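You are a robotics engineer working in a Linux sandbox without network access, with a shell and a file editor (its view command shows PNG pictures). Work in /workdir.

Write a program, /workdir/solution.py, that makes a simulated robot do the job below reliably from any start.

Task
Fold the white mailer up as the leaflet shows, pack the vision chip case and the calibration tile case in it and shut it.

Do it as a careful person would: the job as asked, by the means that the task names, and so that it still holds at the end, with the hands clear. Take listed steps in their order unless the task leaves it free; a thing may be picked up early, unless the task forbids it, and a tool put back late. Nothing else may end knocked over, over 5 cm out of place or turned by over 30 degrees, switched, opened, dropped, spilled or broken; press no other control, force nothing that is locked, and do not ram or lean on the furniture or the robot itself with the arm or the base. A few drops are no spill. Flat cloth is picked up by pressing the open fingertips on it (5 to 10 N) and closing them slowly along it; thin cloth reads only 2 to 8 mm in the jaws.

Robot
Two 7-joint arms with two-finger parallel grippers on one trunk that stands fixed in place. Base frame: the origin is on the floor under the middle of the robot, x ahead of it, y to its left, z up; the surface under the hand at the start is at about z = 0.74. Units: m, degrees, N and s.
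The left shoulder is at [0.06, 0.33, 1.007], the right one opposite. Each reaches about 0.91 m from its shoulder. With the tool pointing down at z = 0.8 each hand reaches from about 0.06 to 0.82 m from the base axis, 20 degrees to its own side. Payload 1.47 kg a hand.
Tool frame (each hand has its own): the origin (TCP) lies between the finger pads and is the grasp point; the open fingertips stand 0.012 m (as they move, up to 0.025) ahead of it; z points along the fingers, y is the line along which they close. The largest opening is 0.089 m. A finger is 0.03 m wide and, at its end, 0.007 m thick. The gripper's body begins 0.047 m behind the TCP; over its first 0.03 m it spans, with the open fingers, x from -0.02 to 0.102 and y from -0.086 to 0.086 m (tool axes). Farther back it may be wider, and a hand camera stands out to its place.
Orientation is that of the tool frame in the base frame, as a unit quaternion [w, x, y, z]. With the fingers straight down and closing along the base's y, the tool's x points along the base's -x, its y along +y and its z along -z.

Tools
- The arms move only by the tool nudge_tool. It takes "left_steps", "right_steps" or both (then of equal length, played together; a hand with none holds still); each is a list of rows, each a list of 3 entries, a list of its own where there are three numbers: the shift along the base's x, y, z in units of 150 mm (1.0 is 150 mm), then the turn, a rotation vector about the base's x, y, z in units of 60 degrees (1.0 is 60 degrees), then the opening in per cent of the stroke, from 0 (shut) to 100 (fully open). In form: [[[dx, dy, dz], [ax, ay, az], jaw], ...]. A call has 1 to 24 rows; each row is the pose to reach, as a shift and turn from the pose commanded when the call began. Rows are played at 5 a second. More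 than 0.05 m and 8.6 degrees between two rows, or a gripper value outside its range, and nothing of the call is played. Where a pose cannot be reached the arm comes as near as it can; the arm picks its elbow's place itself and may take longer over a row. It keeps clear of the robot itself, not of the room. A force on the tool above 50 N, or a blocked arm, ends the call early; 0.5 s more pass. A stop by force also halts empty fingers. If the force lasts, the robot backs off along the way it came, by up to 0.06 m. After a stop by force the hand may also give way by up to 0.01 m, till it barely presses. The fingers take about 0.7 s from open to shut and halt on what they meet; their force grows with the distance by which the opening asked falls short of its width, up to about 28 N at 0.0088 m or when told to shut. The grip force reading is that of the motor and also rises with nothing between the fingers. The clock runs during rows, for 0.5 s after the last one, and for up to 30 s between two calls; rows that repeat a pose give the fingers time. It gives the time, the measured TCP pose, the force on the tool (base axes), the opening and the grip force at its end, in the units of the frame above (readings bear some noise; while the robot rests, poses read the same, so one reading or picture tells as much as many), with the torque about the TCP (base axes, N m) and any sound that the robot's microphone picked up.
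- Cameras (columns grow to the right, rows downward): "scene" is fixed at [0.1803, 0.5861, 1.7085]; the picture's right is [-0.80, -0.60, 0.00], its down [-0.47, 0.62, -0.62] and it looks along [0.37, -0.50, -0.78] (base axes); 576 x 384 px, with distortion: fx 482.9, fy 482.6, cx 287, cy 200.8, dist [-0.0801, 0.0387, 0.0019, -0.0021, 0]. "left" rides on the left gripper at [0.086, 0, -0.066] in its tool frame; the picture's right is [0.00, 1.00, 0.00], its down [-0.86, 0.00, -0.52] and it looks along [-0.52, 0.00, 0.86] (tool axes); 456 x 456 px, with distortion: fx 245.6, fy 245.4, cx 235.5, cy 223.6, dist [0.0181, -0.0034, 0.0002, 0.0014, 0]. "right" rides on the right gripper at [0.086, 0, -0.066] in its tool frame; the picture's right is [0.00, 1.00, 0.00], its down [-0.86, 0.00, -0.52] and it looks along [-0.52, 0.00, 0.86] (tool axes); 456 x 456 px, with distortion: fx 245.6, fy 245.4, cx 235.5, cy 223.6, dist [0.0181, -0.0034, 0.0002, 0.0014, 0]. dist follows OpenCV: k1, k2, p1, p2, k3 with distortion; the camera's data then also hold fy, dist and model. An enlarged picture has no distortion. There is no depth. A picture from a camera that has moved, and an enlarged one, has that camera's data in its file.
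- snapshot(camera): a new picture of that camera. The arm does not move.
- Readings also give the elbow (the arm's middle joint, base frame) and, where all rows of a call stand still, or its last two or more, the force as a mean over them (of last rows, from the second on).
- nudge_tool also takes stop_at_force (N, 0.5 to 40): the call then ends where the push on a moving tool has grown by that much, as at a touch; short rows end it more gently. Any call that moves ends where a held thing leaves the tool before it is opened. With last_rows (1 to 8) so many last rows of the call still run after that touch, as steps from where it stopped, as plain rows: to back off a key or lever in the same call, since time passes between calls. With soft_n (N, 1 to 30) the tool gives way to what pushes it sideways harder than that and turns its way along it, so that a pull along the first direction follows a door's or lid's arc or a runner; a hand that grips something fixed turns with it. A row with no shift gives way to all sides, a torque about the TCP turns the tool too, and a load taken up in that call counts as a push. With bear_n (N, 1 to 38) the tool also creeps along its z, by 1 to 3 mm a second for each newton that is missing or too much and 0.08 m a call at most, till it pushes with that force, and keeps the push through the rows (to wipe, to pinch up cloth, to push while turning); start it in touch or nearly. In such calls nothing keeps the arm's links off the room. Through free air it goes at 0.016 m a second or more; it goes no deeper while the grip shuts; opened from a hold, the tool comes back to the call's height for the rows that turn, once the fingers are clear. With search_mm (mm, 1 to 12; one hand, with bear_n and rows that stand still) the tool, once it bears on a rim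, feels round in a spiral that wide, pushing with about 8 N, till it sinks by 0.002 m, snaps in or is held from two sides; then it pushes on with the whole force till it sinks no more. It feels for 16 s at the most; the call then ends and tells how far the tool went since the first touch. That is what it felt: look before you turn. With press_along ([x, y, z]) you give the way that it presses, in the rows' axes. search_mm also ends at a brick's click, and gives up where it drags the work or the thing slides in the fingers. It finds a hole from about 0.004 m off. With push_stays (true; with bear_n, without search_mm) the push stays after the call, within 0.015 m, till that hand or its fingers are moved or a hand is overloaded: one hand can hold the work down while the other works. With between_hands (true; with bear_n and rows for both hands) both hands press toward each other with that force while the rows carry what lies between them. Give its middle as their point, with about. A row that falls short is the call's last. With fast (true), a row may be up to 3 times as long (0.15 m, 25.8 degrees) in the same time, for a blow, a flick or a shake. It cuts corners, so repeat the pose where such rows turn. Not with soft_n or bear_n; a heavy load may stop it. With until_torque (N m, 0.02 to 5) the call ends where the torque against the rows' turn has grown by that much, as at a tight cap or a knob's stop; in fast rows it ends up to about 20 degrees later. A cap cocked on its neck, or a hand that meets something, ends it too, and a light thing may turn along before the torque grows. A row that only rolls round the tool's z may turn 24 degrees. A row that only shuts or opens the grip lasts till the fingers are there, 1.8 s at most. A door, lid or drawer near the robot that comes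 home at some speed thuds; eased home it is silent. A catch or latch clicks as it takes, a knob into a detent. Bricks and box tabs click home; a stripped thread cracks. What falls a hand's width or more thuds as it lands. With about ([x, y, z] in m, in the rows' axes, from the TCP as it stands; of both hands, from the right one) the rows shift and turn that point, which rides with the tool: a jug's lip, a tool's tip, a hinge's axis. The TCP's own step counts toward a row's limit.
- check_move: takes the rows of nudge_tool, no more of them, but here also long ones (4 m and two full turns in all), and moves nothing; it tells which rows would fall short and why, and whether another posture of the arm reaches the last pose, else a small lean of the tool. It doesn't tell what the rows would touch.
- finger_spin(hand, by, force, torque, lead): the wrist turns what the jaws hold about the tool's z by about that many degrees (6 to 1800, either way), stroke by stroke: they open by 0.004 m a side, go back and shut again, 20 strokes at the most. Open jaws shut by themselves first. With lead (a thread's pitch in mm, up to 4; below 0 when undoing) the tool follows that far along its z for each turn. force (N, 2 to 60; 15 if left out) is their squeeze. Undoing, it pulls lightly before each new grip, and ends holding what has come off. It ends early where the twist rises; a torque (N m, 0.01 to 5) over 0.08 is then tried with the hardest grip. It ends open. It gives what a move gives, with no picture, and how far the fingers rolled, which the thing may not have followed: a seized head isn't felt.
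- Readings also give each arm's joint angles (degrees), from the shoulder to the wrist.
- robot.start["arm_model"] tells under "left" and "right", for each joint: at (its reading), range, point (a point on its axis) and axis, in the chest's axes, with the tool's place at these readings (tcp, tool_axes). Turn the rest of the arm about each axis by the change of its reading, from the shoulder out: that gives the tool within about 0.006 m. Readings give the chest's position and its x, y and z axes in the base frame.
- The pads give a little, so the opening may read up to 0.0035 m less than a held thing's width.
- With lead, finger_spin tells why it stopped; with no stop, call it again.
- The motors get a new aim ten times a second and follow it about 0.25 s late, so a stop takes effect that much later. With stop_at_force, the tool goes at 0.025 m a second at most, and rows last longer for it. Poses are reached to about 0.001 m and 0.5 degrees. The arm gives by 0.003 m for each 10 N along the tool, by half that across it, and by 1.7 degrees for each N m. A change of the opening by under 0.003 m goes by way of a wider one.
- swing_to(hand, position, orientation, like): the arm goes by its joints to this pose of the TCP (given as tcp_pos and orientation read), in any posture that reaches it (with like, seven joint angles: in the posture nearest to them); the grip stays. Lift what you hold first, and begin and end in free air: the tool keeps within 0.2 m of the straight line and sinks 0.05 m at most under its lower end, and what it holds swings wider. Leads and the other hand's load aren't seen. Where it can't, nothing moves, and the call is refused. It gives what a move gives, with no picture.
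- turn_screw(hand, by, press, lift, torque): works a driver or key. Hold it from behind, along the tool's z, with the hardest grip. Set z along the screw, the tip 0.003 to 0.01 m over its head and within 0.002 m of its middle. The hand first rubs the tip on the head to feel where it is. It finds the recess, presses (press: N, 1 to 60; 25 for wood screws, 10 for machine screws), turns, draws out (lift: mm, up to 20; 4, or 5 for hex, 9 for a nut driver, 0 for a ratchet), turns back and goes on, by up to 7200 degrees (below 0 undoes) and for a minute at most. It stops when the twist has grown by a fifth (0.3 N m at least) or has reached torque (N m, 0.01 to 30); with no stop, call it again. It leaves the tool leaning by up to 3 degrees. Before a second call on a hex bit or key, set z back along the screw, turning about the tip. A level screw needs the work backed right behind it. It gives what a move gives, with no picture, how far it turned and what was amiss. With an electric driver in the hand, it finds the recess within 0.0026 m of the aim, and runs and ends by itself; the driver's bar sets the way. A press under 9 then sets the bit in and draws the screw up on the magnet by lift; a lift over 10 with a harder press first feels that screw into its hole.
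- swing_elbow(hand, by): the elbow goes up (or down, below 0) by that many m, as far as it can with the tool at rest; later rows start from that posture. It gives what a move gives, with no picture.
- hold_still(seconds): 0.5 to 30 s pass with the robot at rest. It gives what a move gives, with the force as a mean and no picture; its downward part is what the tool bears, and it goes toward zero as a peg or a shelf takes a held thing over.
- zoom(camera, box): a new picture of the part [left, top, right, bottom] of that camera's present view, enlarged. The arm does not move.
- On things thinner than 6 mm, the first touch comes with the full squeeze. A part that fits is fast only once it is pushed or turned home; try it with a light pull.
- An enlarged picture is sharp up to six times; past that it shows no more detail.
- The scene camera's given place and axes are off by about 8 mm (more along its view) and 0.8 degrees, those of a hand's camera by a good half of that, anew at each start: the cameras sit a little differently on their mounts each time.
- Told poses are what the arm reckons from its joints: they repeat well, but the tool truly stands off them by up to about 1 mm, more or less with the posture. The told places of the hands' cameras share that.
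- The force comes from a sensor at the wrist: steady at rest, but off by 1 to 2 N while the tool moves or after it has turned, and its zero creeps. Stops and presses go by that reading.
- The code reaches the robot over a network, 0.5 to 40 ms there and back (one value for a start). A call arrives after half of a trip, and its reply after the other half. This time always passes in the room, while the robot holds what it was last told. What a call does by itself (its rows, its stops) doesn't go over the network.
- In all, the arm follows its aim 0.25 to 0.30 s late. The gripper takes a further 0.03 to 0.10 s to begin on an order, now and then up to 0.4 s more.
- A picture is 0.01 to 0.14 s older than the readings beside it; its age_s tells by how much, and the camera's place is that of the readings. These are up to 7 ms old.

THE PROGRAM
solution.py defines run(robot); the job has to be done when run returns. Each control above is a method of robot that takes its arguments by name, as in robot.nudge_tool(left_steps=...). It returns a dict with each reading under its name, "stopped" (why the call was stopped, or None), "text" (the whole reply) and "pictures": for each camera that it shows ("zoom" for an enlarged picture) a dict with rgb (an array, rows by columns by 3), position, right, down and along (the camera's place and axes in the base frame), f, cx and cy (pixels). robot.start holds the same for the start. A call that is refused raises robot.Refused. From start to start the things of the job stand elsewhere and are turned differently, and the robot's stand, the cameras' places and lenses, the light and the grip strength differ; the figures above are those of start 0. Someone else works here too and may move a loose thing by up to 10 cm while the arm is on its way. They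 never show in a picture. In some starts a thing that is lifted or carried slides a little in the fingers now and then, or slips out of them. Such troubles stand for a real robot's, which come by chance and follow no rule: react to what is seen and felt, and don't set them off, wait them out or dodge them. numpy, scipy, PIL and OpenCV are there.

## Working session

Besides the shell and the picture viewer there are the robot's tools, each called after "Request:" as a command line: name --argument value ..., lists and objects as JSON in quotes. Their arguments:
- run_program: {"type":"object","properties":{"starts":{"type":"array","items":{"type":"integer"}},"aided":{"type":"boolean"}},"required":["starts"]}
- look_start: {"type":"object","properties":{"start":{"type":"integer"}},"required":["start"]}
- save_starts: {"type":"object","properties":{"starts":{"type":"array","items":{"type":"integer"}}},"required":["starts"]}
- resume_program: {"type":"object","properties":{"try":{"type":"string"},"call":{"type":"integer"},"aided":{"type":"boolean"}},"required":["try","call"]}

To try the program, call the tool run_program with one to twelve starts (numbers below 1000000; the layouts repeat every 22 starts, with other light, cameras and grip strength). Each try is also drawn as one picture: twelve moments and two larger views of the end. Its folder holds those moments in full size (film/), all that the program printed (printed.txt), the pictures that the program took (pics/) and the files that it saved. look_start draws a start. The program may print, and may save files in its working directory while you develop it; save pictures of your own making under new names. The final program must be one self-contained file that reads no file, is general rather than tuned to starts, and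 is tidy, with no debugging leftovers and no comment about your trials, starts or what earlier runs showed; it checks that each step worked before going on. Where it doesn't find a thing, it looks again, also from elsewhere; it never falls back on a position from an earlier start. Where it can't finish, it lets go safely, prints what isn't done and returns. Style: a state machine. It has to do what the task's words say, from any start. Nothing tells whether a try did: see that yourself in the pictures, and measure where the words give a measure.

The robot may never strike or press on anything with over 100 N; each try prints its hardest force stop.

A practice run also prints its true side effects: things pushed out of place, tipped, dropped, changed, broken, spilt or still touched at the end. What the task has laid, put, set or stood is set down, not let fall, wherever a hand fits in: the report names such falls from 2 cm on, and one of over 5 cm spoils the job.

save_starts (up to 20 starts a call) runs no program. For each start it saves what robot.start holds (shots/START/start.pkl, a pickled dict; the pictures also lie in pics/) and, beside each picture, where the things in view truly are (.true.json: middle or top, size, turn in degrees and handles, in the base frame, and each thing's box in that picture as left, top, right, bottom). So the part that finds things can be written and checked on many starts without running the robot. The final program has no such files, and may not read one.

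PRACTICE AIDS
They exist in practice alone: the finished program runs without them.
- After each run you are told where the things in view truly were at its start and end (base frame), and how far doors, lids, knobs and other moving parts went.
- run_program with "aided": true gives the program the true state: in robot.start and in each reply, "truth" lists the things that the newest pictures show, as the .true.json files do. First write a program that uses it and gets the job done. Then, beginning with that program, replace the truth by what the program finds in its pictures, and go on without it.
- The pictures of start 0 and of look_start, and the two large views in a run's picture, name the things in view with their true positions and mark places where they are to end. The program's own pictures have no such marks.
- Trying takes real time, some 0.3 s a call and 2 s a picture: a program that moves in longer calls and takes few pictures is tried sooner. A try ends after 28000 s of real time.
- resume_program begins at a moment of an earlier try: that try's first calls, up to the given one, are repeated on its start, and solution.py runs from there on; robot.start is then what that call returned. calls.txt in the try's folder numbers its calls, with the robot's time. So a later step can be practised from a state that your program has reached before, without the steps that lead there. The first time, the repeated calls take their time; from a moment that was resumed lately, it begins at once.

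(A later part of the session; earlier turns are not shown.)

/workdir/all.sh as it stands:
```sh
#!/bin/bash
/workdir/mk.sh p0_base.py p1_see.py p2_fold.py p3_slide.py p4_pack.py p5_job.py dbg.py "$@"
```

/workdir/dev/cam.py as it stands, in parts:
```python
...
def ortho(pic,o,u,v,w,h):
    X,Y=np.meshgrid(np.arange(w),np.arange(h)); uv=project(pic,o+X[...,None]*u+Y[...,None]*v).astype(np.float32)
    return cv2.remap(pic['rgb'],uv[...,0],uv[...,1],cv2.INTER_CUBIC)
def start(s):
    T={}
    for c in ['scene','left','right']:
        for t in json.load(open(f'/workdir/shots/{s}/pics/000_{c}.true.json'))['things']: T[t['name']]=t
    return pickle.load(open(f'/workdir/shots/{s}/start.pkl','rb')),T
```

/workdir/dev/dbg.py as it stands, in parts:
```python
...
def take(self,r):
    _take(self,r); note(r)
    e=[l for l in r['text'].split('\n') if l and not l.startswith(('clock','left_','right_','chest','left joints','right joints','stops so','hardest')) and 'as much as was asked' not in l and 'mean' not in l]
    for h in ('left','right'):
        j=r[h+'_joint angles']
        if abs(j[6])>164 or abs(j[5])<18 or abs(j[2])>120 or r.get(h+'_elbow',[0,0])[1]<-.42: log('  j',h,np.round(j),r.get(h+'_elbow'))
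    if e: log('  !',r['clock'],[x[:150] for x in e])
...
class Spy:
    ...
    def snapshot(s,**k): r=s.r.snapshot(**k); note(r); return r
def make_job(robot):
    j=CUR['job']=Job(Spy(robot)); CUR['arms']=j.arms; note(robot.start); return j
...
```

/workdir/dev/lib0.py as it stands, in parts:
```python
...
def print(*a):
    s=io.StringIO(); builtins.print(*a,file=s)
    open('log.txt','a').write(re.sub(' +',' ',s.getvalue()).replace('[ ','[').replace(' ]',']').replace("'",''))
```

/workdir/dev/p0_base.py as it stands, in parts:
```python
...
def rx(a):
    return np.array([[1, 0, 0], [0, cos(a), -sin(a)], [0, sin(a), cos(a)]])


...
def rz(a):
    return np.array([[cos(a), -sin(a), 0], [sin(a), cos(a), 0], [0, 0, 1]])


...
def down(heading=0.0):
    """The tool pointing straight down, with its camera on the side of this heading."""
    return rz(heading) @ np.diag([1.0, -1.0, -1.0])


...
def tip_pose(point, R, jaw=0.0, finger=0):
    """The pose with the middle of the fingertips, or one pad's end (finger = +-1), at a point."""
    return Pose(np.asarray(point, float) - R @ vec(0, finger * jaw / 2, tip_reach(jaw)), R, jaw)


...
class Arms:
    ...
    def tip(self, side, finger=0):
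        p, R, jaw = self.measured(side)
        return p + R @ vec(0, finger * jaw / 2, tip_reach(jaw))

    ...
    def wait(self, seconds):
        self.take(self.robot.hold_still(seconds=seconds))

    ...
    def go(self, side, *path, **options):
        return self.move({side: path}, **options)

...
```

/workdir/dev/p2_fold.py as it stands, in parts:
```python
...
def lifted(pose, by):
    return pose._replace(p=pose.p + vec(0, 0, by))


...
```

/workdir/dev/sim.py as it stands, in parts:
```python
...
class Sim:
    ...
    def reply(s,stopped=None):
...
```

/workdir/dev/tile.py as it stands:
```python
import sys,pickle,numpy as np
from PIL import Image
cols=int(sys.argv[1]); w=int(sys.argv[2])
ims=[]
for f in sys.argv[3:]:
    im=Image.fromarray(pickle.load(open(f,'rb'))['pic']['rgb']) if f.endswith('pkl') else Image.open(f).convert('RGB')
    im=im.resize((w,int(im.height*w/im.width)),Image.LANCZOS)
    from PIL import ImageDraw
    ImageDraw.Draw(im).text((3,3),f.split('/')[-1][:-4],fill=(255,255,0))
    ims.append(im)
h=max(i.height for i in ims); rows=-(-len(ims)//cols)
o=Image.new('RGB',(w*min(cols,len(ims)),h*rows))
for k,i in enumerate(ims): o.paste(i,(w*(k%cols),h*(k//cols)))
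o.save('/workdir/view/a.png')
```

```bash
cd /workdir && for s in 8 18 2; do echo "--- $s"; sed -n '/== move the cases/,/seesaw/p' runs/035_start$s/log.txt | grep -v "^ j" | cut -c1-150; done; grep -l "left the tool" runs/0*/log.txt runs/0*/printed.txt | tr '\n' ' '; grep -h -B3 -A3 "thud" runs/0[12]*/log.txt | cut -c1-170 | head -30
```

```text
--- 8
== move the cases out of the way 6.0 6.0
 case2 blue mis0.01 [654.5 412.4 53] err [0.5 -2.6 0]
 case3 black mis0.04 [701.9 -237.2 135.1] err [0.9 0.8 0.1]
 case4 black mis0.04
 case5 black mis0.07 [634.5 -270.2 130.4] err [0.5 0.8 -1.6]
grip 90.2 l[-318 -31 320] F[-0 1.2 1.7] r[309 75 5]w52 F[-0.2 -0.1 0.2] @570,41,-92 
 ! 91.6 [the right forearm leant on something, up to 5 N]
 ! 93.2 [the right forearm leant on something, up to 34 N]
down 93.2 l[-319 -33 320] F[0.1 1.1 1.7] r[373 65 8]w52 F[0.1 0 -0.7] @570,41,-92 
 ! 95.1 [the right forearm leant on something, up to 35 N]
off 95.1 l[-318 -32 320] F[0.1 1.3 1.6] r[373 65 104]w59 F[-0.1 0.2 0.1] @570,41,-92 
== raise the back wall 6.0 10.0
landed 113.9 l[-181 81 1] F[-0.3 -1.1 3.4] r[181 -79 -0] F[0.9 -1.3 4.5] @570,41,-92 
in 115.3 l[-170 71 1] F[-3.2 3 3] r[170 -70 -0] F[3 -6 7.8] @570,42,-92 
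there 118.1 l[-169 66 0] F[-3.1 2.6 3.5] r[170 -70 -0] F[-0.4 1.5 5.1] @545,22,-90 
 look6 128.2 [544.2 19.7 -89.7] err [0.2 -1.3 0.3] mis0.000
seesaw 141.2 l[-28 -94 -2] F[-3 -1.2 7.5] r[84 262 40]w48 F[-0.1 -0.1 0.4] @541,21,-90 tilt12 back=-4 front=-8 lid=-2
--- 18
== move the cases out of the way 1.0 6.0
 case2 blue mis0.02 [657.3 338.4 90.5] err [0.3 1.4 0.5]
 case3 blue mis0.06 [658.1 338 90] err [1.1 1 0]
grip 65.8 l[271 -209 5]w48 F[-0.1 -0.1 0] r[-204 314 320] F[-1 0.2 -1.1] @666,-4,129 
down 69.0 l[324 -203 5]w48 F[-0.3 -0.1 0.2] r[-204 314 320] F[-1 -0.2 -1.1] @666,-4,129 
off 70.7 l[324 -202 101]w55 F[-0.1 0.1 -0.3] r[-204 314 320] F[-1.1 0 -0.9] @666,-4,129 
 case4 black mis0.07 [827.1 -319.7 168] err [0.1 4.3 1]
on 90.0 l[355 -139 320] F[-0.4 0.1 0.5] r[-355 65 20] F[-0.3 -0 0.7] @666,-4,129 
drawn 93.7 l[355 -139 320] F[0.2 -0.1 0.4] r[-285 153 20] F[-0.8 -0.7 3] @666,-4,129 
 case5 black mis0.03 [711 -324.3 167] err [-2 0.7 1]
grip 111.5 l[355 -139 320] F[-0.1 -0 0.2] r[-277 167 4]w52 F[0 -0.3 -0.2] @666,-4,129 
down 115.0 l[355 -139 320] F[-0.2 -0.4 0.4] r[-240 252 4]w52 F[0 0 0.2] @666,-4,129 
off 117.5 l[355 -139 320] F[-0.1 -0 0.1] r[-239 252 99]w59 F[0 0.2 -0.1] @666,-4,129 
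== raise the back wall 4.0 15.0
landed 130.2 l[182 -81 -0] F[-0.3 -0.7 1.4] r[-114 253 0] F[1 1.7 4.7] @666,-4,129 
in 131.6 l[171 -69 -1] F[0.1 -1.3 2.4] r[-101 242 0] F[-0.3 5.3 8.8] @666,-5,129 
there 136.6 l[173 -67 -0] F[-1.6 -3.5 6.3] r[-104 240 0] F[3.8 3.8 8.4] @643,69,175 
 look6 146.7 [643.2 70.7 175.6] err [0.2 1.7 0.6] mis0.002
landed 158.2 l[-61 -140 -1] F[-0 0.1 1.4] r[49 306 0] F[1.7 0.5 4.5] @643,69,175 
in 159.6 l[-48 -127 -0] F[0.3 -1.5 2.3] r[36 297 0] F[0.7 3.7 5.4] @643,70,175 
there 164.6 l[-25 -129 -0] F[-1.2 0.5 3.1] r[23 298 0] F[1.9 1.5 5.2] @546,61,-135 
 look7 173.8 [547.1 62.5 -134.8] err [1.1 1.5 0.2] mis0.001
landed 186.5 l[-183 -80 -0] F[0.1 0.3 -0.1] r[179 81 0] F[2.2 -0.5 5.1] @546,61,-135 
in 187.8 l[-171 -70 0] F[-3.7 -1.8 0] r[170 72 0] F[3.7 5 5] @548,62,-135 
there 192.8 l[-170 -68 -0] F[-2 -0.7 0.2] r[169 69 0] F[2.5 -2.2 5.5] @541,19,-90 
 look8 203.7 [541.7 20.7 -89.6] err [0.7 1.7 0.4] mis0.001
seesaw 217.3 l[-30 -96 -2] F[0.4 0.3 5.7] r[82 260 40]w48 F[0.1 -0.6 0.5] @540,19,-90 tilt11 back=-2 front=-6
--- 2
== move the cases out of the way -1.0 1.0
 case2 blue mis0.01 [532.8 437.8 152.4] err [-0.2 -1.2 0.4]
 case3 black mis0.07 [559.3 -303.5 175] err [-0.7 0.5 -1]
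 case4 black mis0.05 [559.7 -306.1 175.1] err [-0.3 -2.1 -0.9]
grip 66.3 l[-330 112 320] F[-0.1 -0.2 -0.3] r[336 133 5]w52 F[-0.1 -0.1 -0.2] @432,32,-91 
down 69.3 l[-330 112 320] F[0.1 -0.3 -0.5] r[365 90 5]w52 F[-0.2 -0.1 0.1] @432,32,-91 
off 71.0 l[-330 112 320] F[-0.2 -0.2 -0.6] r[365 89 101]w59 F[0.3 -0.2 -0.6] @432,32,-91 
== raise the back wall -1.0 3.0
landed 85.0 l[-181 80 0] F[-0.5 -0.8 3.4] r[181 -81 -0] F[0.8 -1.1 3.1] @432,32,-91 
in 86.3 l[-169 67 0] F[-2.4 2.5 2.1] r[170 -72 -0] F[1.9 -4.6 5.1] @433,32,-91 
there 89.3 l[-169 68 0] F[-3.5 1.6 3.2] r[170 -69 0] F[1.8 1.3 3] @391,21,-90 
 look5 99.4 [389 19.7 -90.1] err [-2 -0.3 -0.1] mis0.001
seesaw 112.7 l[-30 -96 -4] F[0 0.1 6.3] r[86 259 40]w48 F[0.5 -2.4 1] @388,20,-90 tilt12 back=-3 front=-8 lid=-2
runs/010_start8/log.txt runs/015_start8/log.txt runs/016_start8/log.txt runs/017_start8/log.txt runs/025_start8/log.txt runs/033_start15/log.txt ear 126.0 l[-106 67 24] F[-24.4 5.8 5.7] r[20 -2 4] F[12.9 -16.8 24.9] @456,-22,-85 tilt26 back=44 lbe=122 lo=2 lw=58
rest 131.3 l[-187 65 76] F[1 1 1.5] r[17 -2 -2] F[8.1 -16.7 14.8] @452,-23,-83 tilt45 back=24 lbe=69 lw=31 lid=-2
== f.hold_floor(-1)
 ! 134.7 [heard: thud]
the holding hand got no hold
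--
 j left [77 100 -112 115 90 114 175]
put 316.3 l[-211 -7 103]w48 F[-0.1 -0.3 -1.3] r[216 -10 130] F[1.4 -1.1 0.1] @538,13,-91 
 j left [77 100 -112 115 90 114 175]
 ! 317.6 [heard: thud]
open 317.6 l[-212 -7 105]w54 F[0.1 -0.6 -1] r[216 -10 130] F[1.5 -0.7 -0.1] @538,13,-91 
 j left [38 104 -139 106 92 144 175]
 ! 320.2 [left hand out of reach, approached as far as the arm can: row 10 (row 10: joint 7 at its end (1 is at the shoulder); short by 0.003 m and 7.0 degrees)]
```

```bash
cd /workdir && sed -n '1,/landed/p' runs/035_start8/log.txt | cut -c1-110; grep -h "^ j right" runs/035*/log.txt runs/033*/log.txt | awk '{print $(NF-1), $0}' | sort -n | head -12 | cut -c1-100; grep -h "^ !" runs/03[3-6]*/log.txt | cut -c1-120 | grep -v click; grep -l swing_elbow dev/*.py runs/*/solution.py | tr '\n' ' '
```

```text
== find the mailer -57.0 -50.0
 j left [89 -23 -68 110 -21 80 -157] [0.107, 0.426, 1.2853]
 look1 49.4 [571 40.7 -92.1] err [1 -0.3 -0.1] edge=467
== move the cases out of the way 6.0 6.0
 case2 blue mis0.01 [654.5 412.4 53] err [0.5 -2.6 0]
 case3 black mis0.04 [701.9 -237.2 135.1] err [0.9 0.8 0.1]
 case4 black mis0.04
 case5 black mis0.07 [634.5 -270.2 130.4] err [0.5 0.8 -1.6]
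grip 90.2 l[-318 -31 320] F[-0 1.2 1.7] r[309 75 5]w52 F[-0.2 -0.1 0.2] @570,41,-92 
 ! 91.6 [the right forearm leant on something, up to 5 N]
 ! 93.2 [the right forearm leant on something, up to 34 N]
down 93.2 l[-319 -33 320] F[0.1 1.1 1.7] r[373 65 8]w52 F[0.1 0 -0.7] @570,41,-92 
 ! 95.1 [the right forearm leant on something, up to 35 N]
off 95.1 l[-318 -32 320] F[0.1 1.3 1.6] r[373 65 104]w59 F[-0.1 0.2 0.1] @570,41,-92 
== raise the back wall 6.0 10.0
landed 113.9 l[-181 81 1] F[-0.3 -1.1 3.4] r[181 -79 -0] F[0.9 -1.3 4.5] @570,41,-92 
-0.4329,  j right [34 -55 23 176 5 43 -43] [-0.1282, -0.4329, 1.2139]
-0.3319,  j right [18 -7 -9 110 -1 76 -156] [0.0789, -0.3319, 1.3041]
-0.3319,  j right [18 -7 -9 111 -1 76 -156] [0.0789, -0.3319, 1.3041]
-0.3311,  j right [17 -6 -7 110 -1 76 -156] [0.08, -0.3311, 1.3038]
-0.3311,  j right [17 -6 -7 110 -1 76 -156] [0.08, -0.3311, 1.3038]
-0.326,  j right [-7 16 22 125 -11 37 -157] [0.189, -0.326, 1.2748]
-0.3241,  j right [-4 16 18 125 -10 36 -162] [0.1889, -0.3241, 1.2751]
-0.3222,  j right [-4 17 19 123 -11 37 -158] [0.1941, -0.3222, 1.2731]
-0.32,  j right [-3 16 18 124 -10 37 -157] [0.1911, -0.32, 1.274]
-0.319,  j right [-6 -7 14 111 2 76 -158] [0.077, -0.319, 1.3039]
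-0.319,  j right [-6 -7 14 111 2 76 -158] [0.077, -0.319, 1.3039]
-0.317,  j right [-9 -7 17 111 2 76 -158] [0.0761, -0.317, 1.304]
 ! 108.8 [stopped in row 1 (right hand): the force on the tool passed its limit at 50 N (the readings are from after the
 ! 413.5 [stopped in row 1 (right hand): the held thing left the tool; the commanded pose is now the measured one]
 ! 91.6 [the right forearm leant on something, up to 5 N]
 ! 93.2 [the right forearm leant on something, up to 34 N]
 ! 95.1 [the right forearm leant on something, up to 35 N]
```

```bash
cd /workdir && ls runs/035_start8/film runs/035_start8/pics | tr '\n' ' '; python3 dev/tile.py 2 600 runs/035_start8/film/0[23]* 
```

```text
runs/035_start8/film: 00_0s.png 01_24s.png 02_70s.png 03_93s.png 04_144s.png 05_183s.png 06_256s.png 07_318s.png 08_435s.png 09_544s.png 10_713s.png 11_792s.png  runs/035_start8/pics: 000_left.json 000_left.png 000_right.json 000_right.png 000_scene.json 000_scene.png 008_left.json 008_left.png 010_right.json 010_right.png 013_left.json 013_left.png 017_left.json 017_left.png 022_right.json 022_right.png 026_right.json 026_right.png 032_left.json 032_left.png 034_right.json 034_right.png 044_right.json 044_right.png 051_right.json 051_right.png 060_right.json 060_right.png 072_left.json 072_left.png 098_left.json 098_left.png 121_left.json 121_left.png 132_left.json 132_left.png 157_left.json 157_left.png 179_left.json 179_left.png 195_left.json 195_left.png 230_left.json 230_left.png 247_left.json 247_left.png 281_left.json 281_left.png 284_left.json 284_left.png 289_left.json 289_left.png 299_left.json 299_left.png 302_right.json 302_right.png 308_right.json 308_right.png 317_left.json 317_left.png 332_left.json 332_left.png 353_left.json 353_left.png 373_left.json 373_left.png 396_left.json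 396_left.png 399_right.json 399_right.png 
```

View /workdir/view/a.png

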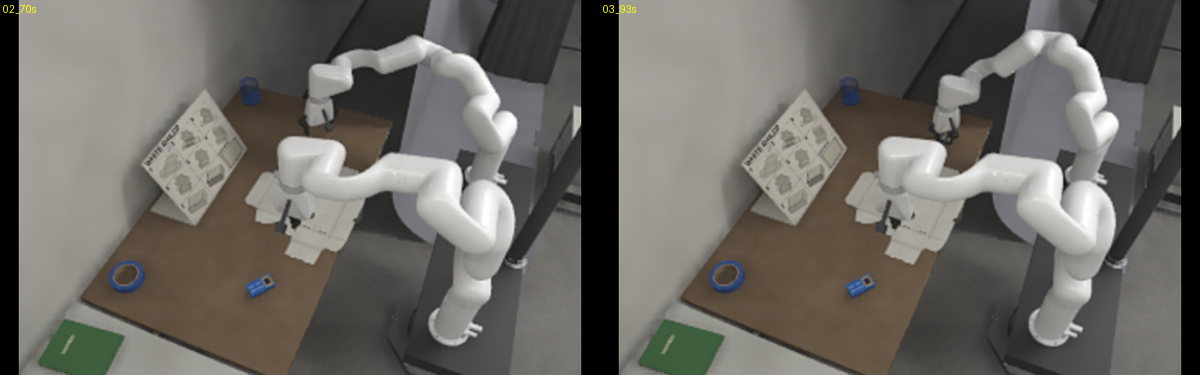

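```bash
cd /workdir && sed -n 50,58p runs/035_start8/calls.txt | tr '\n' ';'; cat > dev/e14.py <<'E'
def run(robot):
    j=make_job(robot); A=j.arms
    def st(t): print(t,A.tip(1).round(),np.round(A.reply['right_joint angles']),A.reply['right_elbow'],[l for l in A.reply['text'].split('\n') if 'leant' in l or 'elbow ' in l])
    st('start')
    A.go(1,lifted(A.aim[1],100)); st('up')
    for by in (.05,-.02):
        try: A.take(robot.swing_elbow(hand='right',by=by)); st(by)
        except robot.Refused as e: print(e)
    A.go(1,tip_pose((500,-200,1060),down(-90))); st('in')
    A.go(-1,tip_pose((420,130,1150),rz(-25)@rx(-50)@down(90))); A.wait(.5); robot.snapshot(camera='left')
    A.go(-1,tip_pose((600,60,1150),rz(-35)@rx(-50)@down(90))); A.wait(.5); robot.snapshot(camera='left')
    robot.snapshot(camera='scene')
E
./all.sh e14.py
```

```text
50 118.1 s nudge_tool;51 119.4 s nudge_tool;52 124.8 s nudge_tool;53 128.2 s nudge_tool;54 128.2 s snapshot;55 131.4 s nudge_tool;56 136.7 s nudge_tool;57 139.4 s nudge_tool;58 141.2 s nudge_tool;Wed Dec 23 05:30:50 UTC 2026
```

Request:
resume_program --try "035_start8" --call 54 --aided false

```text
start 8: the program crashed; ended at 139 s after 8 calls; force stops 0; side effects: none; picture: runs/037_start8/film.png
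truly, at the start (base frame, m): white mailer middle [0.57, 0.041, 0.741], turned -92.0 degrees; vision chip case middle [0.654, 0.415, 0.749], turned 53.0 degrees; white mailer inside top [0.574, 0.041, 0.743], turned -92.0 degrees; calibration tile case middle [0.701, -0.238, 0.749], turned 135.0 degrees; white mailer left front ear middle [0.487, 0.17, 0.741], turned to -0.0 degrees (shut 90.0, open 0.0); white mailer left inner wall middle [0.578, 0.242, 0.741], turned to 0.0 degrees (shut 90.0, open 0.0); white mailer left wall top middle [0.576, 0.209, 0.741], turned to 0.0 degrees (shut 90.0, open 0.0); white mailer left outer wall middle [0.575, 0.175, 0.741], turned to -0.0 degrees (shut 90.0, open 0.0); white mailer right front ear middle [0.478, -0.082, 0.741], turned to -0.0 degrees (shut 90.0, open 0.0); white mailer right inner wall middle [0.563, -0.16, 0.741], turned to 0.0 degrees (shut 90.0, open 0.0); white mailer right wall top middle [0.565, -0.127, 0.741], turned to 0.0 degrees (shut 90.0, open 0.0); white mailer right outer wall middle [0.566, -0.093, 0.741], turned to -0.0 degrees (shut 90.0, open 0.0); white mailer front wall middle [0.481, 0.044, 0.741], turned to -0.0 degrees (shut 90.0, open 0.0); white mailer left back ear middle [0.663, 0.164, 0.741], turned to 0.0 degrees (shut 90.0, open 0.0); white mailer right back ear middle [0.654, -0.088, 0.741], turned to 0.0 degrees (shut 90.0, open 0.0); white mailer back wall middle [0.66, 0.038, 0.741], turned to -0.0 degrees (shut 90.0, open 0.0)
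truly, at the end (base frame, m): white mailer middle [0.544, 0.021, 0.742], turned -90.0 degrees; vision chip case middle [0.654, 0.415, 0.749], turned 53.0 degrees; white mailer inside top [0.548, 0.021, 0.743], turned -90.0 degrees; calibration tile case middle [0.622, -0.334, 0.749], turned 130.0 degrees; white mailer right inner wall middle [0.545, -0.18, 0.742], turned to -0.0 degrees (shut 90.0, open 0.0); white mailer right wall top middle [0.545, -0.146, 0.742], turned to -0.0 degrees (shut 90.0, open 0.0); white mailer right outer wall middle [0.545, -0.113, 0.742], turned to 0.0 degrees (shut 90.0, open 0.0); white mailer right front ear middle [0.457, -0.105, 0.742], turned to 0.1 degrees (shut 90.0, open 0.0); white mailer right back ear middle [0.633, -0.104, 0.742], turned to 0.0 degrees (shut 90.0, open 0.0); white mailer front wall middle [0.455, 0.021, 0.742], turned to 0.0 degrees (shut 90.0, open 0.0); white mailer right lid wing middle [0.723, -0.093, 0.742], turned to 0.0 degrees (shut 90.0, open 0.0); white mailer back wall middle [0.634, 0.022, 0.742], turned to -0.0 degrees (shut 90.0, open 0.0); white mailer left back ear middle [0.632, 0.148, 0.742], turned to 0.0 degrees (shut 90.0, open 0.0); white mailer left outer wall middle [0.544, 0.155, 0.742], turned to 0.0 degrees (shut 90.0, open 0.0); white mailer left wall top middle [0.544, 0.189, 0.742], turned to 0.0 degrees (shut 90.0, open 0.0); white mailer left front ear middle [0.456, 0.147, 0.742], turned to 0.0 degrees (shut 90.0, open 0.0)
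truly, parts that move: white mailer left front ear turns from 90 (shut) to 0 (open) degrees: -0 at the start, -0 to -0 on the way, 0 at the end; white mailer left inner wall turns from 90 (shut) to 0 (open) degrees: 0 at the start, 0 to 0 on the way, 0 at the end; white mailer left wall top turns from 90 (shut) to 0 (open) degrees: 0 at the start, 0 to 0 on the way, 0 at the end; white mailer left outer wall turns from 90 (shut) to 0 (open) degrees: -0 at the start, -0 to -0 on the way, 0 at the end; white mailer right front ear turns from 90 (shut) to 0 (open) degrees: -0 at the start, -0 to 0.1 on the way, 0.1 at the end; white mailer right inner wall turns from 90 (shut) to 0 (open) degrees: 0 at the start, 0 to 0 on the way, -0 at the end; white mailer right wall top turns from 90 (shut) to 0 (open) degrees: 0 at the start, 0 to 0 on the way, -0 at the end; white mailer right outer wall turns from 90 (shut) to 0 (open) degrees: -0 at the start, -0 to -0 on the way, 0 at the end
start [ 520. -300.  940.] [-13.  -2.  16. 119.   0.  62.  93.] [0.105, -0.3251, 1.3012] []
up [ 520. -300. 1039.] [-12.  -4.  16. 105.   1.  78.  93.] [0.0929, -0.323, 1.3029] []
0.05 [ 520. -300. 1040.] [-12.  -4.  16. 105.   1.  78.  93.] [0.0929, -0.323, 1.3029] []
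-0.02 [ 520. -300. 1040.] [-82. -20.  74. 104.  20.  82.  78.] [0.0989, -0.236, 1.2871] []
in [ 500. -201. 1060.] [-74. -26.  74. 101.  25.  87.  86.] [0.077, -0.2031, 1.2761] []
Traceback (most recent call last):
  File "solution.py", line 1339, in run
    A.go(-1,tip_pose((600,60,1150),rz(-35)@rx(-50)@down(90))); A.wait(.5); robot.snapshot(camera='left')
    ~~~~^^^^^^^^^^^^^^^^^^^^^^^^^^^^^^^^^^^^^^^^^^^^^^^^^^^^^
  File "solution.py", line 194, in go
    return self.move({side: path}, **options)
           ~~~~~~~~~^^^^^^^^^^^^^^^^^^^^^^^^^
  File "solution.py", line 210, in move
    raise Trouble("a pose was out of reach")
<run_path>.Trouble: a pose was out of reach
```

```bash
cd /workdir && grep -E " (9[0-9]\.[0-9]) s" runs/035_start8/calls.txt | tr '\n' ';'; ls runs/037_start8/pics | tail -4; python3 dev/tile.py 2 600 $(ls runs/037_start8/pics/*left.png | tail -1) runs/035_start8/pics/000_scene.png; ls shots | tr '\n' ' '; cat dev/cam.py
```

```text
39 90.2 s nudge_tool;40 91.6 s nudge_tool;41 93.2 s nudge_tool;42 95.1 s nudge_tool;073_left.json
073_left.png
081_left.json
081_left.png
0 1 10 11 12 13 14 15 16 17 18 19 2 3 4 5 6 7 8 9 import numpy as np,cv2,pickle,json
def project(pic,P):
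    d=np.asarray(P,float)-pic['position']
    z=d@pic['along']; x=d@pic['right']/z; y=d@pic['down']/z
    k1,k2,p1,p2,k3=pic.get('dist',np.zeros(5)); r=np.minimum(x*x+y*y,2.5); g=1+r*(k1+r*(k2+r*k3))
    u=x*g+2*p1*x*y+p2*(r+2*x*x); v=y*g+p1*(r+2*y*y)+2*p2*x*y
    o=np.stack([pic['f']*u+pic['cx'],pic.get('fy',pic['f'])*v+pic['cy']],-1); o[z<0.01]=-1e4
    return o
def ray(pic,uv):
    K=np.array([[pic['f'],0,pic['cx']],[0,pic.get('fy',pic['f']),pic['cy']],[0,0,1]])
    n=cv2.undistortPoints(np.array(uv,float).reshape(-1,1,2),K,np.array(pic.get('dist',np.zeros(5)),float)).reshape(-1,2)
    return n[:,:1]*pic['right']+n[:,1:]*pic['down']+pic['along']
def hit(pic,uv,z):
    d=ray(pic,uv); return pic['position']+d*((z-pic['position'][2])/d[:,2:])
def ortho(pic,o,u,v,w,h):
    X,Y=np.meshgrid(np.arange(w),np.arange(h)); uv=project(pic,o+X[...,None]*u+Y[...,None]*v).astype(np.float32)
    return cv2.remap(pic['rgb'],uv[...,0],uv[...,1],cv2.INTER_CUBIC)
def start(s):
    T={}
    for c in ['scene','left','right']:
        for t in json.load(open(f'/workdir/shots/{s}/pics/000_{c}.true.json'))['things']: T[t['name']]=t
    return pickle.load(open(f'/workdir/shots/{s}/start.pkl','rb')),T
```

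View /workdir/view/a.png

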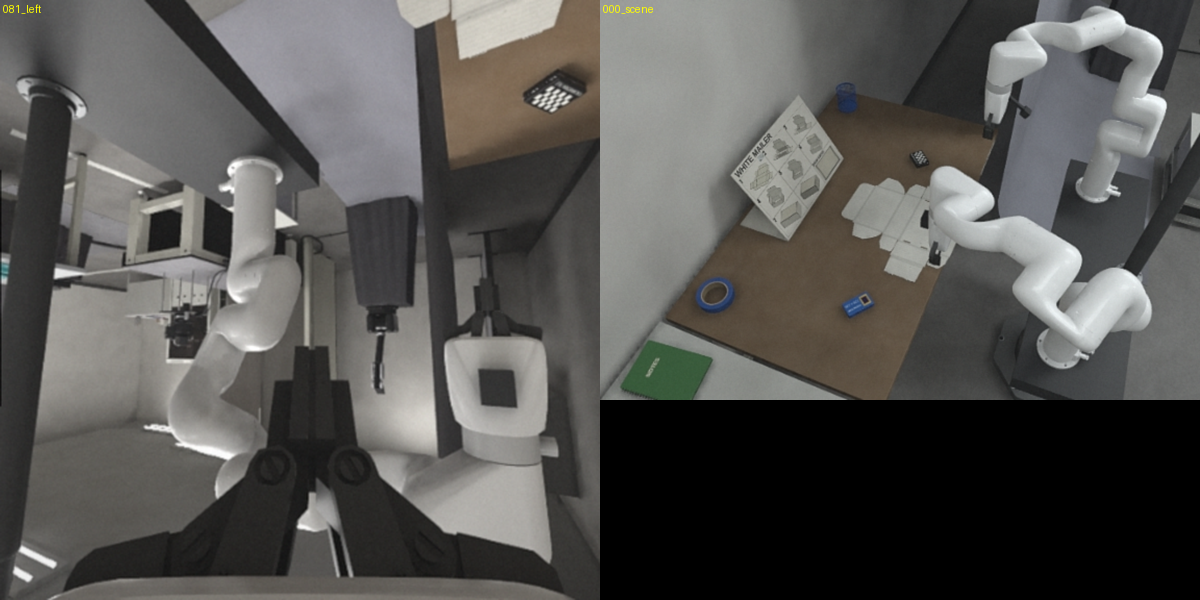

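```bash
cd /workdir && cat > /tmp/b.py <<'E'
import sys; sys.path.insert(0,'/workdir/dev'); from cam import *
np.set_printoptions(precision=3,suppress=True)
j=json.load(open('/workdir/runs/037_start8/pics/081_left.json')); print({k:v for k,v in j.items() if k in('position',)})
j=j.get('camera',j); p={k:np.array(v) if isinstance(v,list) else v for k,v in j.items()}
s=456/600
print(hit(p,[(416*s,30*s),(434*s,25*s)],0)); print('table corner',hit(p,[(449*s,168*s),(599*s,138*s)],.74))
E
python3 /tmp/b.py; python3 dev/tile.py 4 340 shots/{8,2,13,18,3,5,15,10}/pics/000_scene.png
```

```text
{'position': [0.4743, 0.2422, 1.1416]}
[[ 0.382 -0.867  0.   ]
 [ 0.443 -0.876  0.   ]]
table corner [[ 0.466 -0.528  0.74 ]
 [ 0.735 -0.539  0.74 ]]
```

View /workdir/view/a.png

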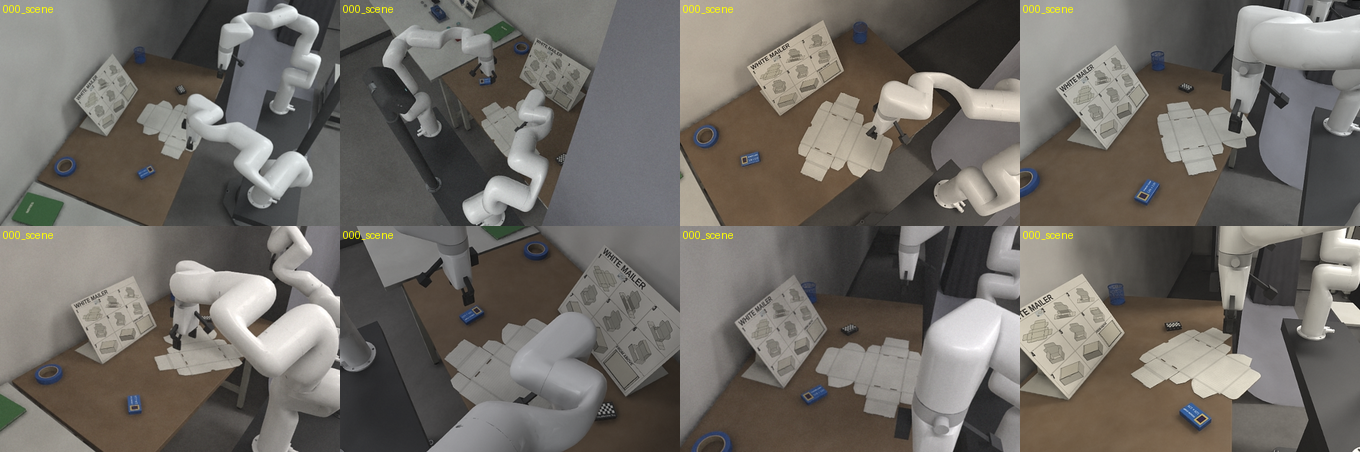

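```bash
cd /workdir && cat > /tmp/b.py <<'E'
import sys; sys.path.insert(0,'/workdir/dev'); from cam import *
np.set_printoptions(precision=2,suppress=True)
ims=[]
for s in range(20):
    d,T=start(s); p=d['pictures']['scene']
    im=ortho(p,np.array([1.2,.9,.74]),np.array([0,-.006,0]),np.array([-.006,0,0]),290,160)
    for y in (-.5,-.6,.5,.6): cv2.line(im,(round((.9-y)/.006),120),(round((.9-y)/.006),160),(255,255,0))
    cv2.putText(im,str(s),(3,14),0,.5,(255,255,0)); ims.append(im)
    print(s,*[np.array(T[n]['centre'][:2]) if n in T else None for n in ('white mailer','vision chip case','calibration tile case')])
cv2.imwrite('/workdir/view/a.png',np.vstack([np.hstack(ims[i:i+5]) for i in range(0,20,5)])[...,::-1])
E
python3 /tmp/b.py; cat > dev/e14.py <<'E'
def run(robot):
    j=make_job(robot); A=j.arms
    def st(t): print(t,A.tip(1).round(),np.round(A.reply['right_joint angles']),A.reply['right_elbow'],[l for l in A.reply['text'].split('\n') if 'leant' in l or 'elbow ' in l])
    st('start')
    for z in (60,200,320):
      for y in (280,320,350,380,410,440):
        A.go(1,tip_pose((620 if z<300 else 550,-y,740+z),down(-90)),step=15)
        if y==280: A.take(robot.swing_elbow(hand='right',by=.05))
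        st(y)
        if 'leant' in A.reply['text']: break
E
./all.sh e14.py
```

```text
0 [0.54 0.01] [0.7 0.4] [ 0.57 -0.24]
1 [0.48 0.09] [0.53 0.38] [ 0.64 -0.19]
2 [0.43 0.03] [0.53 0.44] [ 0.56 -0.3 ]
3 [0.52 0.01] [0.56 0.45] [ 0.69 -0.3 ]
4 [ 0.56 -0.06] [0.66 0.3 ] [ 0.66 -0.28]
5 [ 0.46 -0.02] [0.49 0.29] [ 0.68 -0.27]
6 [ 0.56 -0.06] [0.65 0.29] [ 0.66 -0.39]
7 [ 0.6  -0.08] [0.61 0.33] [ 0.66 -0.37]
8 [0.57 0.04] [0.65 0.41] [ 0.7  -0.24]
9 [0.62 0.04] [0.51 0.43] [ 0.6  -0.23]
10 [ 0.59 -0.1 ] [0.52 0.22] [ 0.69 -0.29]
11 [ 0.54 -0.01] [0.77 0.27] [ 0.76 -0.23]
12 [0.56 0.06] [0.47 0.26] [ 0.65 -0.39]
13 [ 0.61 -0.09] [0.74 0.28] [ 0.45 -0.49]
14 [ 0.56 -0.05] [0.56 0.27] [ 0.51 -0.5 ]
15 [0.44 0.02] [0.69 0.21] [ 0.66 -0.23]
16 [0.59 0.  ] [0.6  0.28] [ 0.66 -0.33]
17 [0.57 0.06] [0.69 0.33] [ 0.59 -0.29]
18 [ 0.67 -0.  ] [0.66 0.34] [ 0.83 -0.32]
19 [ 0.57 -0.06] [0.55 0.36] [ 0.57 -0.34]
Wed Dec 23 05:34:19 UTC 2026
```

View /workdir/view/a.png

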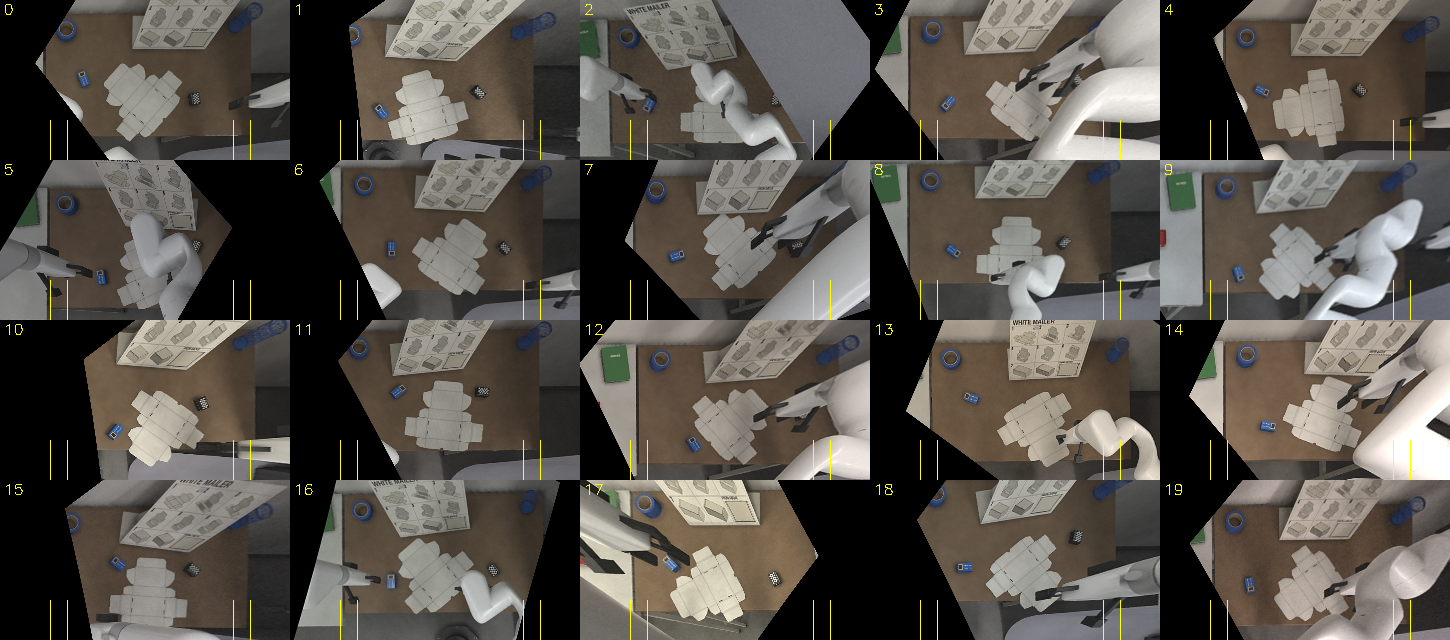

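Request:
resume_program --try "035_start8" --call 42 --aided false

```text
start 8: the program ran to its end; ended at 128 s after 22 calls; force stops 0; side effects: none; picture: runs/038_start8/film.png
truly, at the start (base frame, m): white mailer middle [0.57, 0.041, 0.741], turned -92.0 degrees; vision chip case middle [0.654, 0.415, 0.749], turned 53.0 degrees; white mailer inside top [0.574, 0.041, 0.743], turned -92.0 degrees; calibration tile case middle [0.701, -0.238, 0.749], turned 135.0 degrees; white mailer left front ear middle [0.487, 0.17, 0.741], turned to -0.0 degrees (shut 90.0, open 0.0); white mailer left inner wall middle [0.578, 0.242, 0.741], turned to 0.0 degrees (shut 90.0, open 0.0); white mailer left wall top middle [0.576, 0.209, 0.741], turned to 0.0 degrees (shut 90.0, open 0.0); white mailer left outer wall middle [0.575, 0.175, 0.741], turned to -0.0 degrees (shut 90.0, open 0.0); white mailer right front ear middle [0.478, -0.082, 0.741], turned to -0.0 degrees (shut 90.0, open 0.0); white mailer right inner wall middle [0.563, -0.16, 0.741], turned to 0.0 degrees (shut 90.0, open 0.0); white mailer right wall top middle [0.565, -0.127, 0.741], turned to 0.0 degrees (shut 90.0, open 0.0); white mailer right outer wall middle [0.566, -0.093, 0.741], turned to -0.0 degrees (shut 90.0, open 0.0); white mailer front wall middle [0.481, 0.044, 0.741], turned to -0.0 degrees (shut 90.0, open 0.0); white mailer left back ear middle [0.663, 0.164, 0.741], turned to 0.0 degrees (shut 90.0, open 0.0); white mailer right back ear middle [0.654, -0.088, 0.741], turned to 0.0 degrees (shut 90.0, open 0.0); white mailer back wall middle [0.66, 0.038, 0.741], turned to -0.0 degrees (shut 90.0, open 0.0)
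truly, at the end (base frame, m): white mailer middle [0.57, 0.041, 0.741], turned -92.0 degrees; vision chip case middle [0.654, 0.415, 0.749], turned 53.0 degrees; white mailer inside top [0.574, 0.041, 0.743], turned -92.0 degrees; calibration tile case middle [0.622, -0.334, 0.749], turned 130.0 degrees; white mailer left inner wall middle [0.578, 0.242, 0.741], turned to 0.0 degrees (shut 90.0, open 0.0); white mailer left wall top middle [0.576, 0.209, 0.741], turned to 0.0 degrees (shut 90.0, open 0.0); white mailer left outer wall middle [0.575, 0.175, 0.741], turned to -0.0 degrees (shut 90.0, open 0.0); white mailer left front ear middle [0.487, 0.17, 0.741], turned to -0.0 degrees (shut 90.0, open 0.0); white mailer left back ear middle [0.663, 0.164, 0.741], turned to 0.0 degrees (shut 90.0, open 0.0); white mailer right inner wall middle [0.563, -0.16, 0.741], turned to 0.0 degrees (shut 90.0, open 0.0)
truly, parts that move: white mailer left front ear turns from 90 (shut) to 0 (open) degrees: -0 at the start, -0 to -0 on the way, -0 at the end; white mailer left inner wall turns from 90 (shut) to 0 (open) degrees: 0 at the start, 0 to 0 on the way, 0 at the end; white mailer left wall top turns from 90 (shut) to 0 (open) degrees: 0 at the start, 0 to 0 on the way, 0 at the end; white mailer left outer wall turns from 90 (shut) to 0 (open) degrees: -0 at the start, -0 to -0 on the way, -0 at the end; white mailer right front ear turns from 90 (shut) to 0 (open) degrees: -0 at the start, -0 to -0 on the way, -0 at the end; white mailer right inner wall turns from 90 (shut) to 0 (open) degrees: 0 at the start, 0 to 0 on the way, 0 at the end; white mailer right wall top turns from 90 (shut) to 0 (open) degrees: 0 at the start, 0 to 0 on the way, 0 at the end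; white mailer right outer wall turns from 90 (shut) to 0 (open) degrees: -0 at the start, -0 to -0 on the way, -0 at the end
start [ 621. -334.  844.] [ -27.   26.   31.  104.  -16.   54. -120.] [0.2232, -0.3841, 1.2498] ['the right forearm leant on something, up to 35 N']
280 [ 621. -280.  799.] [ 12.  28.  -7. 105.   4.  48.  92.] [0.2389, -0.3001, 1.243] []
320 [ 620. -320.  799.] [  8.  27.  -8. 106.   5.  48.  88.] [0.239, -0.311, 1.2439] []
350 [ 620. -350.  800.] [  6.  27.  -9. 106.   5.  48.  84.] [0.24, -0.319, 1.2441] []
380 [ 620. -380.  800.] [  2.  27.  -7. 105.   4.  48.  82.] [0.2411, -0.3319, 1.2429] []
410 [ 620. -410.  800.] [ -1.  28.  -8. 104.   5.  48.  78.] [0.2439, -0.34, 1.2411] []
440 [ 620. -439.  800.] [ -3.  29.  -9. 103.   6.  49.  75.] [0.2461, -0.3491, 1.2382] []
280 [ 621. -280.  940.] [10. 18. -6. 94.  2. 68. 94.] [0.1989, -0.3109, 1.2691] []
320 [ 620. -320.  940.] [ 7. 18. -7. 95.  2. 68. 90.] [0.198, -0.3189, 1.2709] []
350 [ 621. -350.  940.] [ 5. 18. -8. 95.  3. 68. 86.] [0.199, -0.3251, 1.27] []
380 [ 620. -379.  940.] [ 3. 18. -9. 94.  3. 68. 83.] [0.201, -0.3319, 1.269] []
410 [ 621. -410.  940.] [  0.  19. -10.  93.   3.  68.  80.] [0.2039, -0.338, 1.267] []
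440 [ 620. -441.  940.] [ -2.  20. -11.  92.   4.  68.  76.] [0.2078, -0.3449, 1.2651] []
280 [ 550. -280. 1060.] [10.  3. -4. 94.  0. 83. 96.] [0.1268, -0.3221, 1.2968] []
320 [ 551. -320. 1060.] [ 7.  2. -6. 95.  0. 83. 91.] [0.125, -0.3267, 1.2971] []
350 [ 550. -350. 1060.] [ 5.  2. -8. 95.  0. 83. 87.] [0.1251, -0.3309, 1.297] []
380 [ 550. -380. 1060.] [  4.   3. -10.  94.   0.  83.  84.] [0.127, -0.335, 1.297] []
410 [ 550. -410. 1060.] [  2.   4. -11.  93.   1.  83.  80.] [0.1311, -0.3378, 1.2962] []
440 [ 550. -440. 1060.] [ -0.   5. -13.  92.   1.  83.  76.] [0.137, -0.3421, 1.294] []
```

```bash
cd /workdir && for r in 025 024 026 023; do grep -n -i -E "grip|left the tool|thud|over|slip" runs/${r}_start8/log.txt | grep -v "^.* j " | tail -8 | cut -c1-200; echo; done; grep -n -A22 "def pack" runs/025_start8/solution.py | head -40 | cut -c1-170
```

```text
7:grip 298.7 l[-236 -62 236] F[-0 1.2 2] r[183 159 7]w52 F[0.9 -0.6 -0.3] @538,13,-91 back=84 front=90? lbe=90? lfe=90 li=92? lo=90 lt=87 rbe=90 ri=92 ro=90 rt=87
8:over 303.1 l[-226 -71 236] F[0.1 1.2 1.9] r[39 12 16]w52 F[0.1 0 -0.7] @531,18,-95 
18:grip 321.1 l[-406 88 7]w48 F[0.1 0.5 0.5] r[220 12 130] F[1.5 -0.6 0.2] @531,18,-95 
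19: ! 322.9 [stopped in row 7 (left hand): the held thing left the tool; the commanded pose is now the measured one]
20:a move was stopped in row 7 (left hand): the held thing left the tool; the commanded pose is now the measured one

13:grip 285.8 l[-213 -4 131] F[0.3 0.8 1.5] r[249 167 6]w45 F[1.9 -1.1 -0.2] @538,13,-91 
15:over 293.9 l[-213 -4 131] F[0.3 1.1 1.5] r[35 3 15]w45 F[-0.2 0.2 -0.2] @538,13,-91 
24:grip 307.2 l[-404 109 7]w48 F[-0.1 1.1 2] r[216 -10 130] F[1.6 -0.9 0.1] @538,13,-91 
29:over 315.1 l[-211 -7 110]w48 F[0.2 -0.5 -1.4] r[216 -10 130] F[1.4 -0.9 0.2] @538,13,-91 
33: ! 317.6 [heard: thud]

7:grip 297.3 l[-236 -62 236] F[-0 1.1 2] r[183 160 12]w15 F[2 -3.5 10.2] @538,13,-91 back=84 front=90? lbe=90 li=92 lo=90 lt=87 rbe=90 ri=92 ro=90 rt=87
13:grip 306.4 l[-236 -62 236] F[-0 1.1 2.1] r[141 173 8]w52 F[1 -0.3 -1] @538,13,-91 
14:over 311.3 l[-236 -62 236] F[-0 1.1 2.1] r[35 2 16]w52 F[0.4 -0.3 -1.1] @538,13,-91 
24:grip 330.4 l[-404 109 7]w48 F[0.1 0.5 0.4] r[215 -10 130] F[1.6 -0.8 0] @538,13,-91 
25:over 334.4 l[-35 2 16]w48 F[0.2 -0.3 -0.7] r[215 -10 130] F[1.2 -0.8 0.1] @538,13,-91 


607:def pack(f,side,name,width):
608-    A=f.arms
609-    for z in (140,70,30,0):
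610-        t=TRUTH[name]; c=Frame(t['centre'][0]*1000,t['centre'][1]*1000,0)
611-        h=side*70+wrap(t['yaw']-side*70,180)
612-        g=c.pose(1,(0,0,7),down(h),width+24)
613-        A.go(side,lifted(g,z)); log(z,TRUTH[name]['centre'])
614-    A.go(side,c.pose(1,(0,0,7),down(h),width)._replace(jaw=width-7)); show('grip')
615-    put=f.box.pose(side,(35,2,10),down(270),width)._replace(jaw=width-7)
616-    mid=f.box.pose(side,(190,-20,110),down(220),width)._replace(jaw=width-7)
617-    A.go(side,lifted(A.aim[side],100),mid,lifted(put,100)._replace(p=put.p+[-20,0,100]),lifted(put,70),lifted(put,6),carrying=True); show('over')
618-    A.go(side,lifted(put,-1),step=3); show('put')
619-    A.go(side,put._replace(jaw=width+6)); show('open')
620-    A.go(side,lifted(A.aim[side],90),f.box.pose(side,(190,-20,130),down(260)),*[f.aside(side,c) for c in (180,90,0)]); show('out')
621-    t=TRUTH[name]; log(name,true_frame().local(np.array(t['centre'])*1000),t['yaw'])
622-def seat(f,side):
623-    A=f.arms; p=f.box.pose(side,(98,0,65),down())
624-    A.go(side,f.aside(side),lifted(p,40)); f.press(side,p,12); show('12'); f.press(side,p,26); show('26'); A.go(side,lifted(p,40),f.aside(side)); show('off')
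625-STEPS=['f.ready()',"pack(f,1,'calibration tile case',52)","pack(f,-1,'vision chip case',48)",'f.hold_front(1,Frame(EDGE+80,120,-90))','f.tuck(-1)','f.wing(-1)','f.let
626-def run(robot):
627-    A=arms=Arms(robot); CUR['arms']=A; note(robot.start); f=Folder(A)
628-    try:
629-        steps(f,STEPS); show('all')
```

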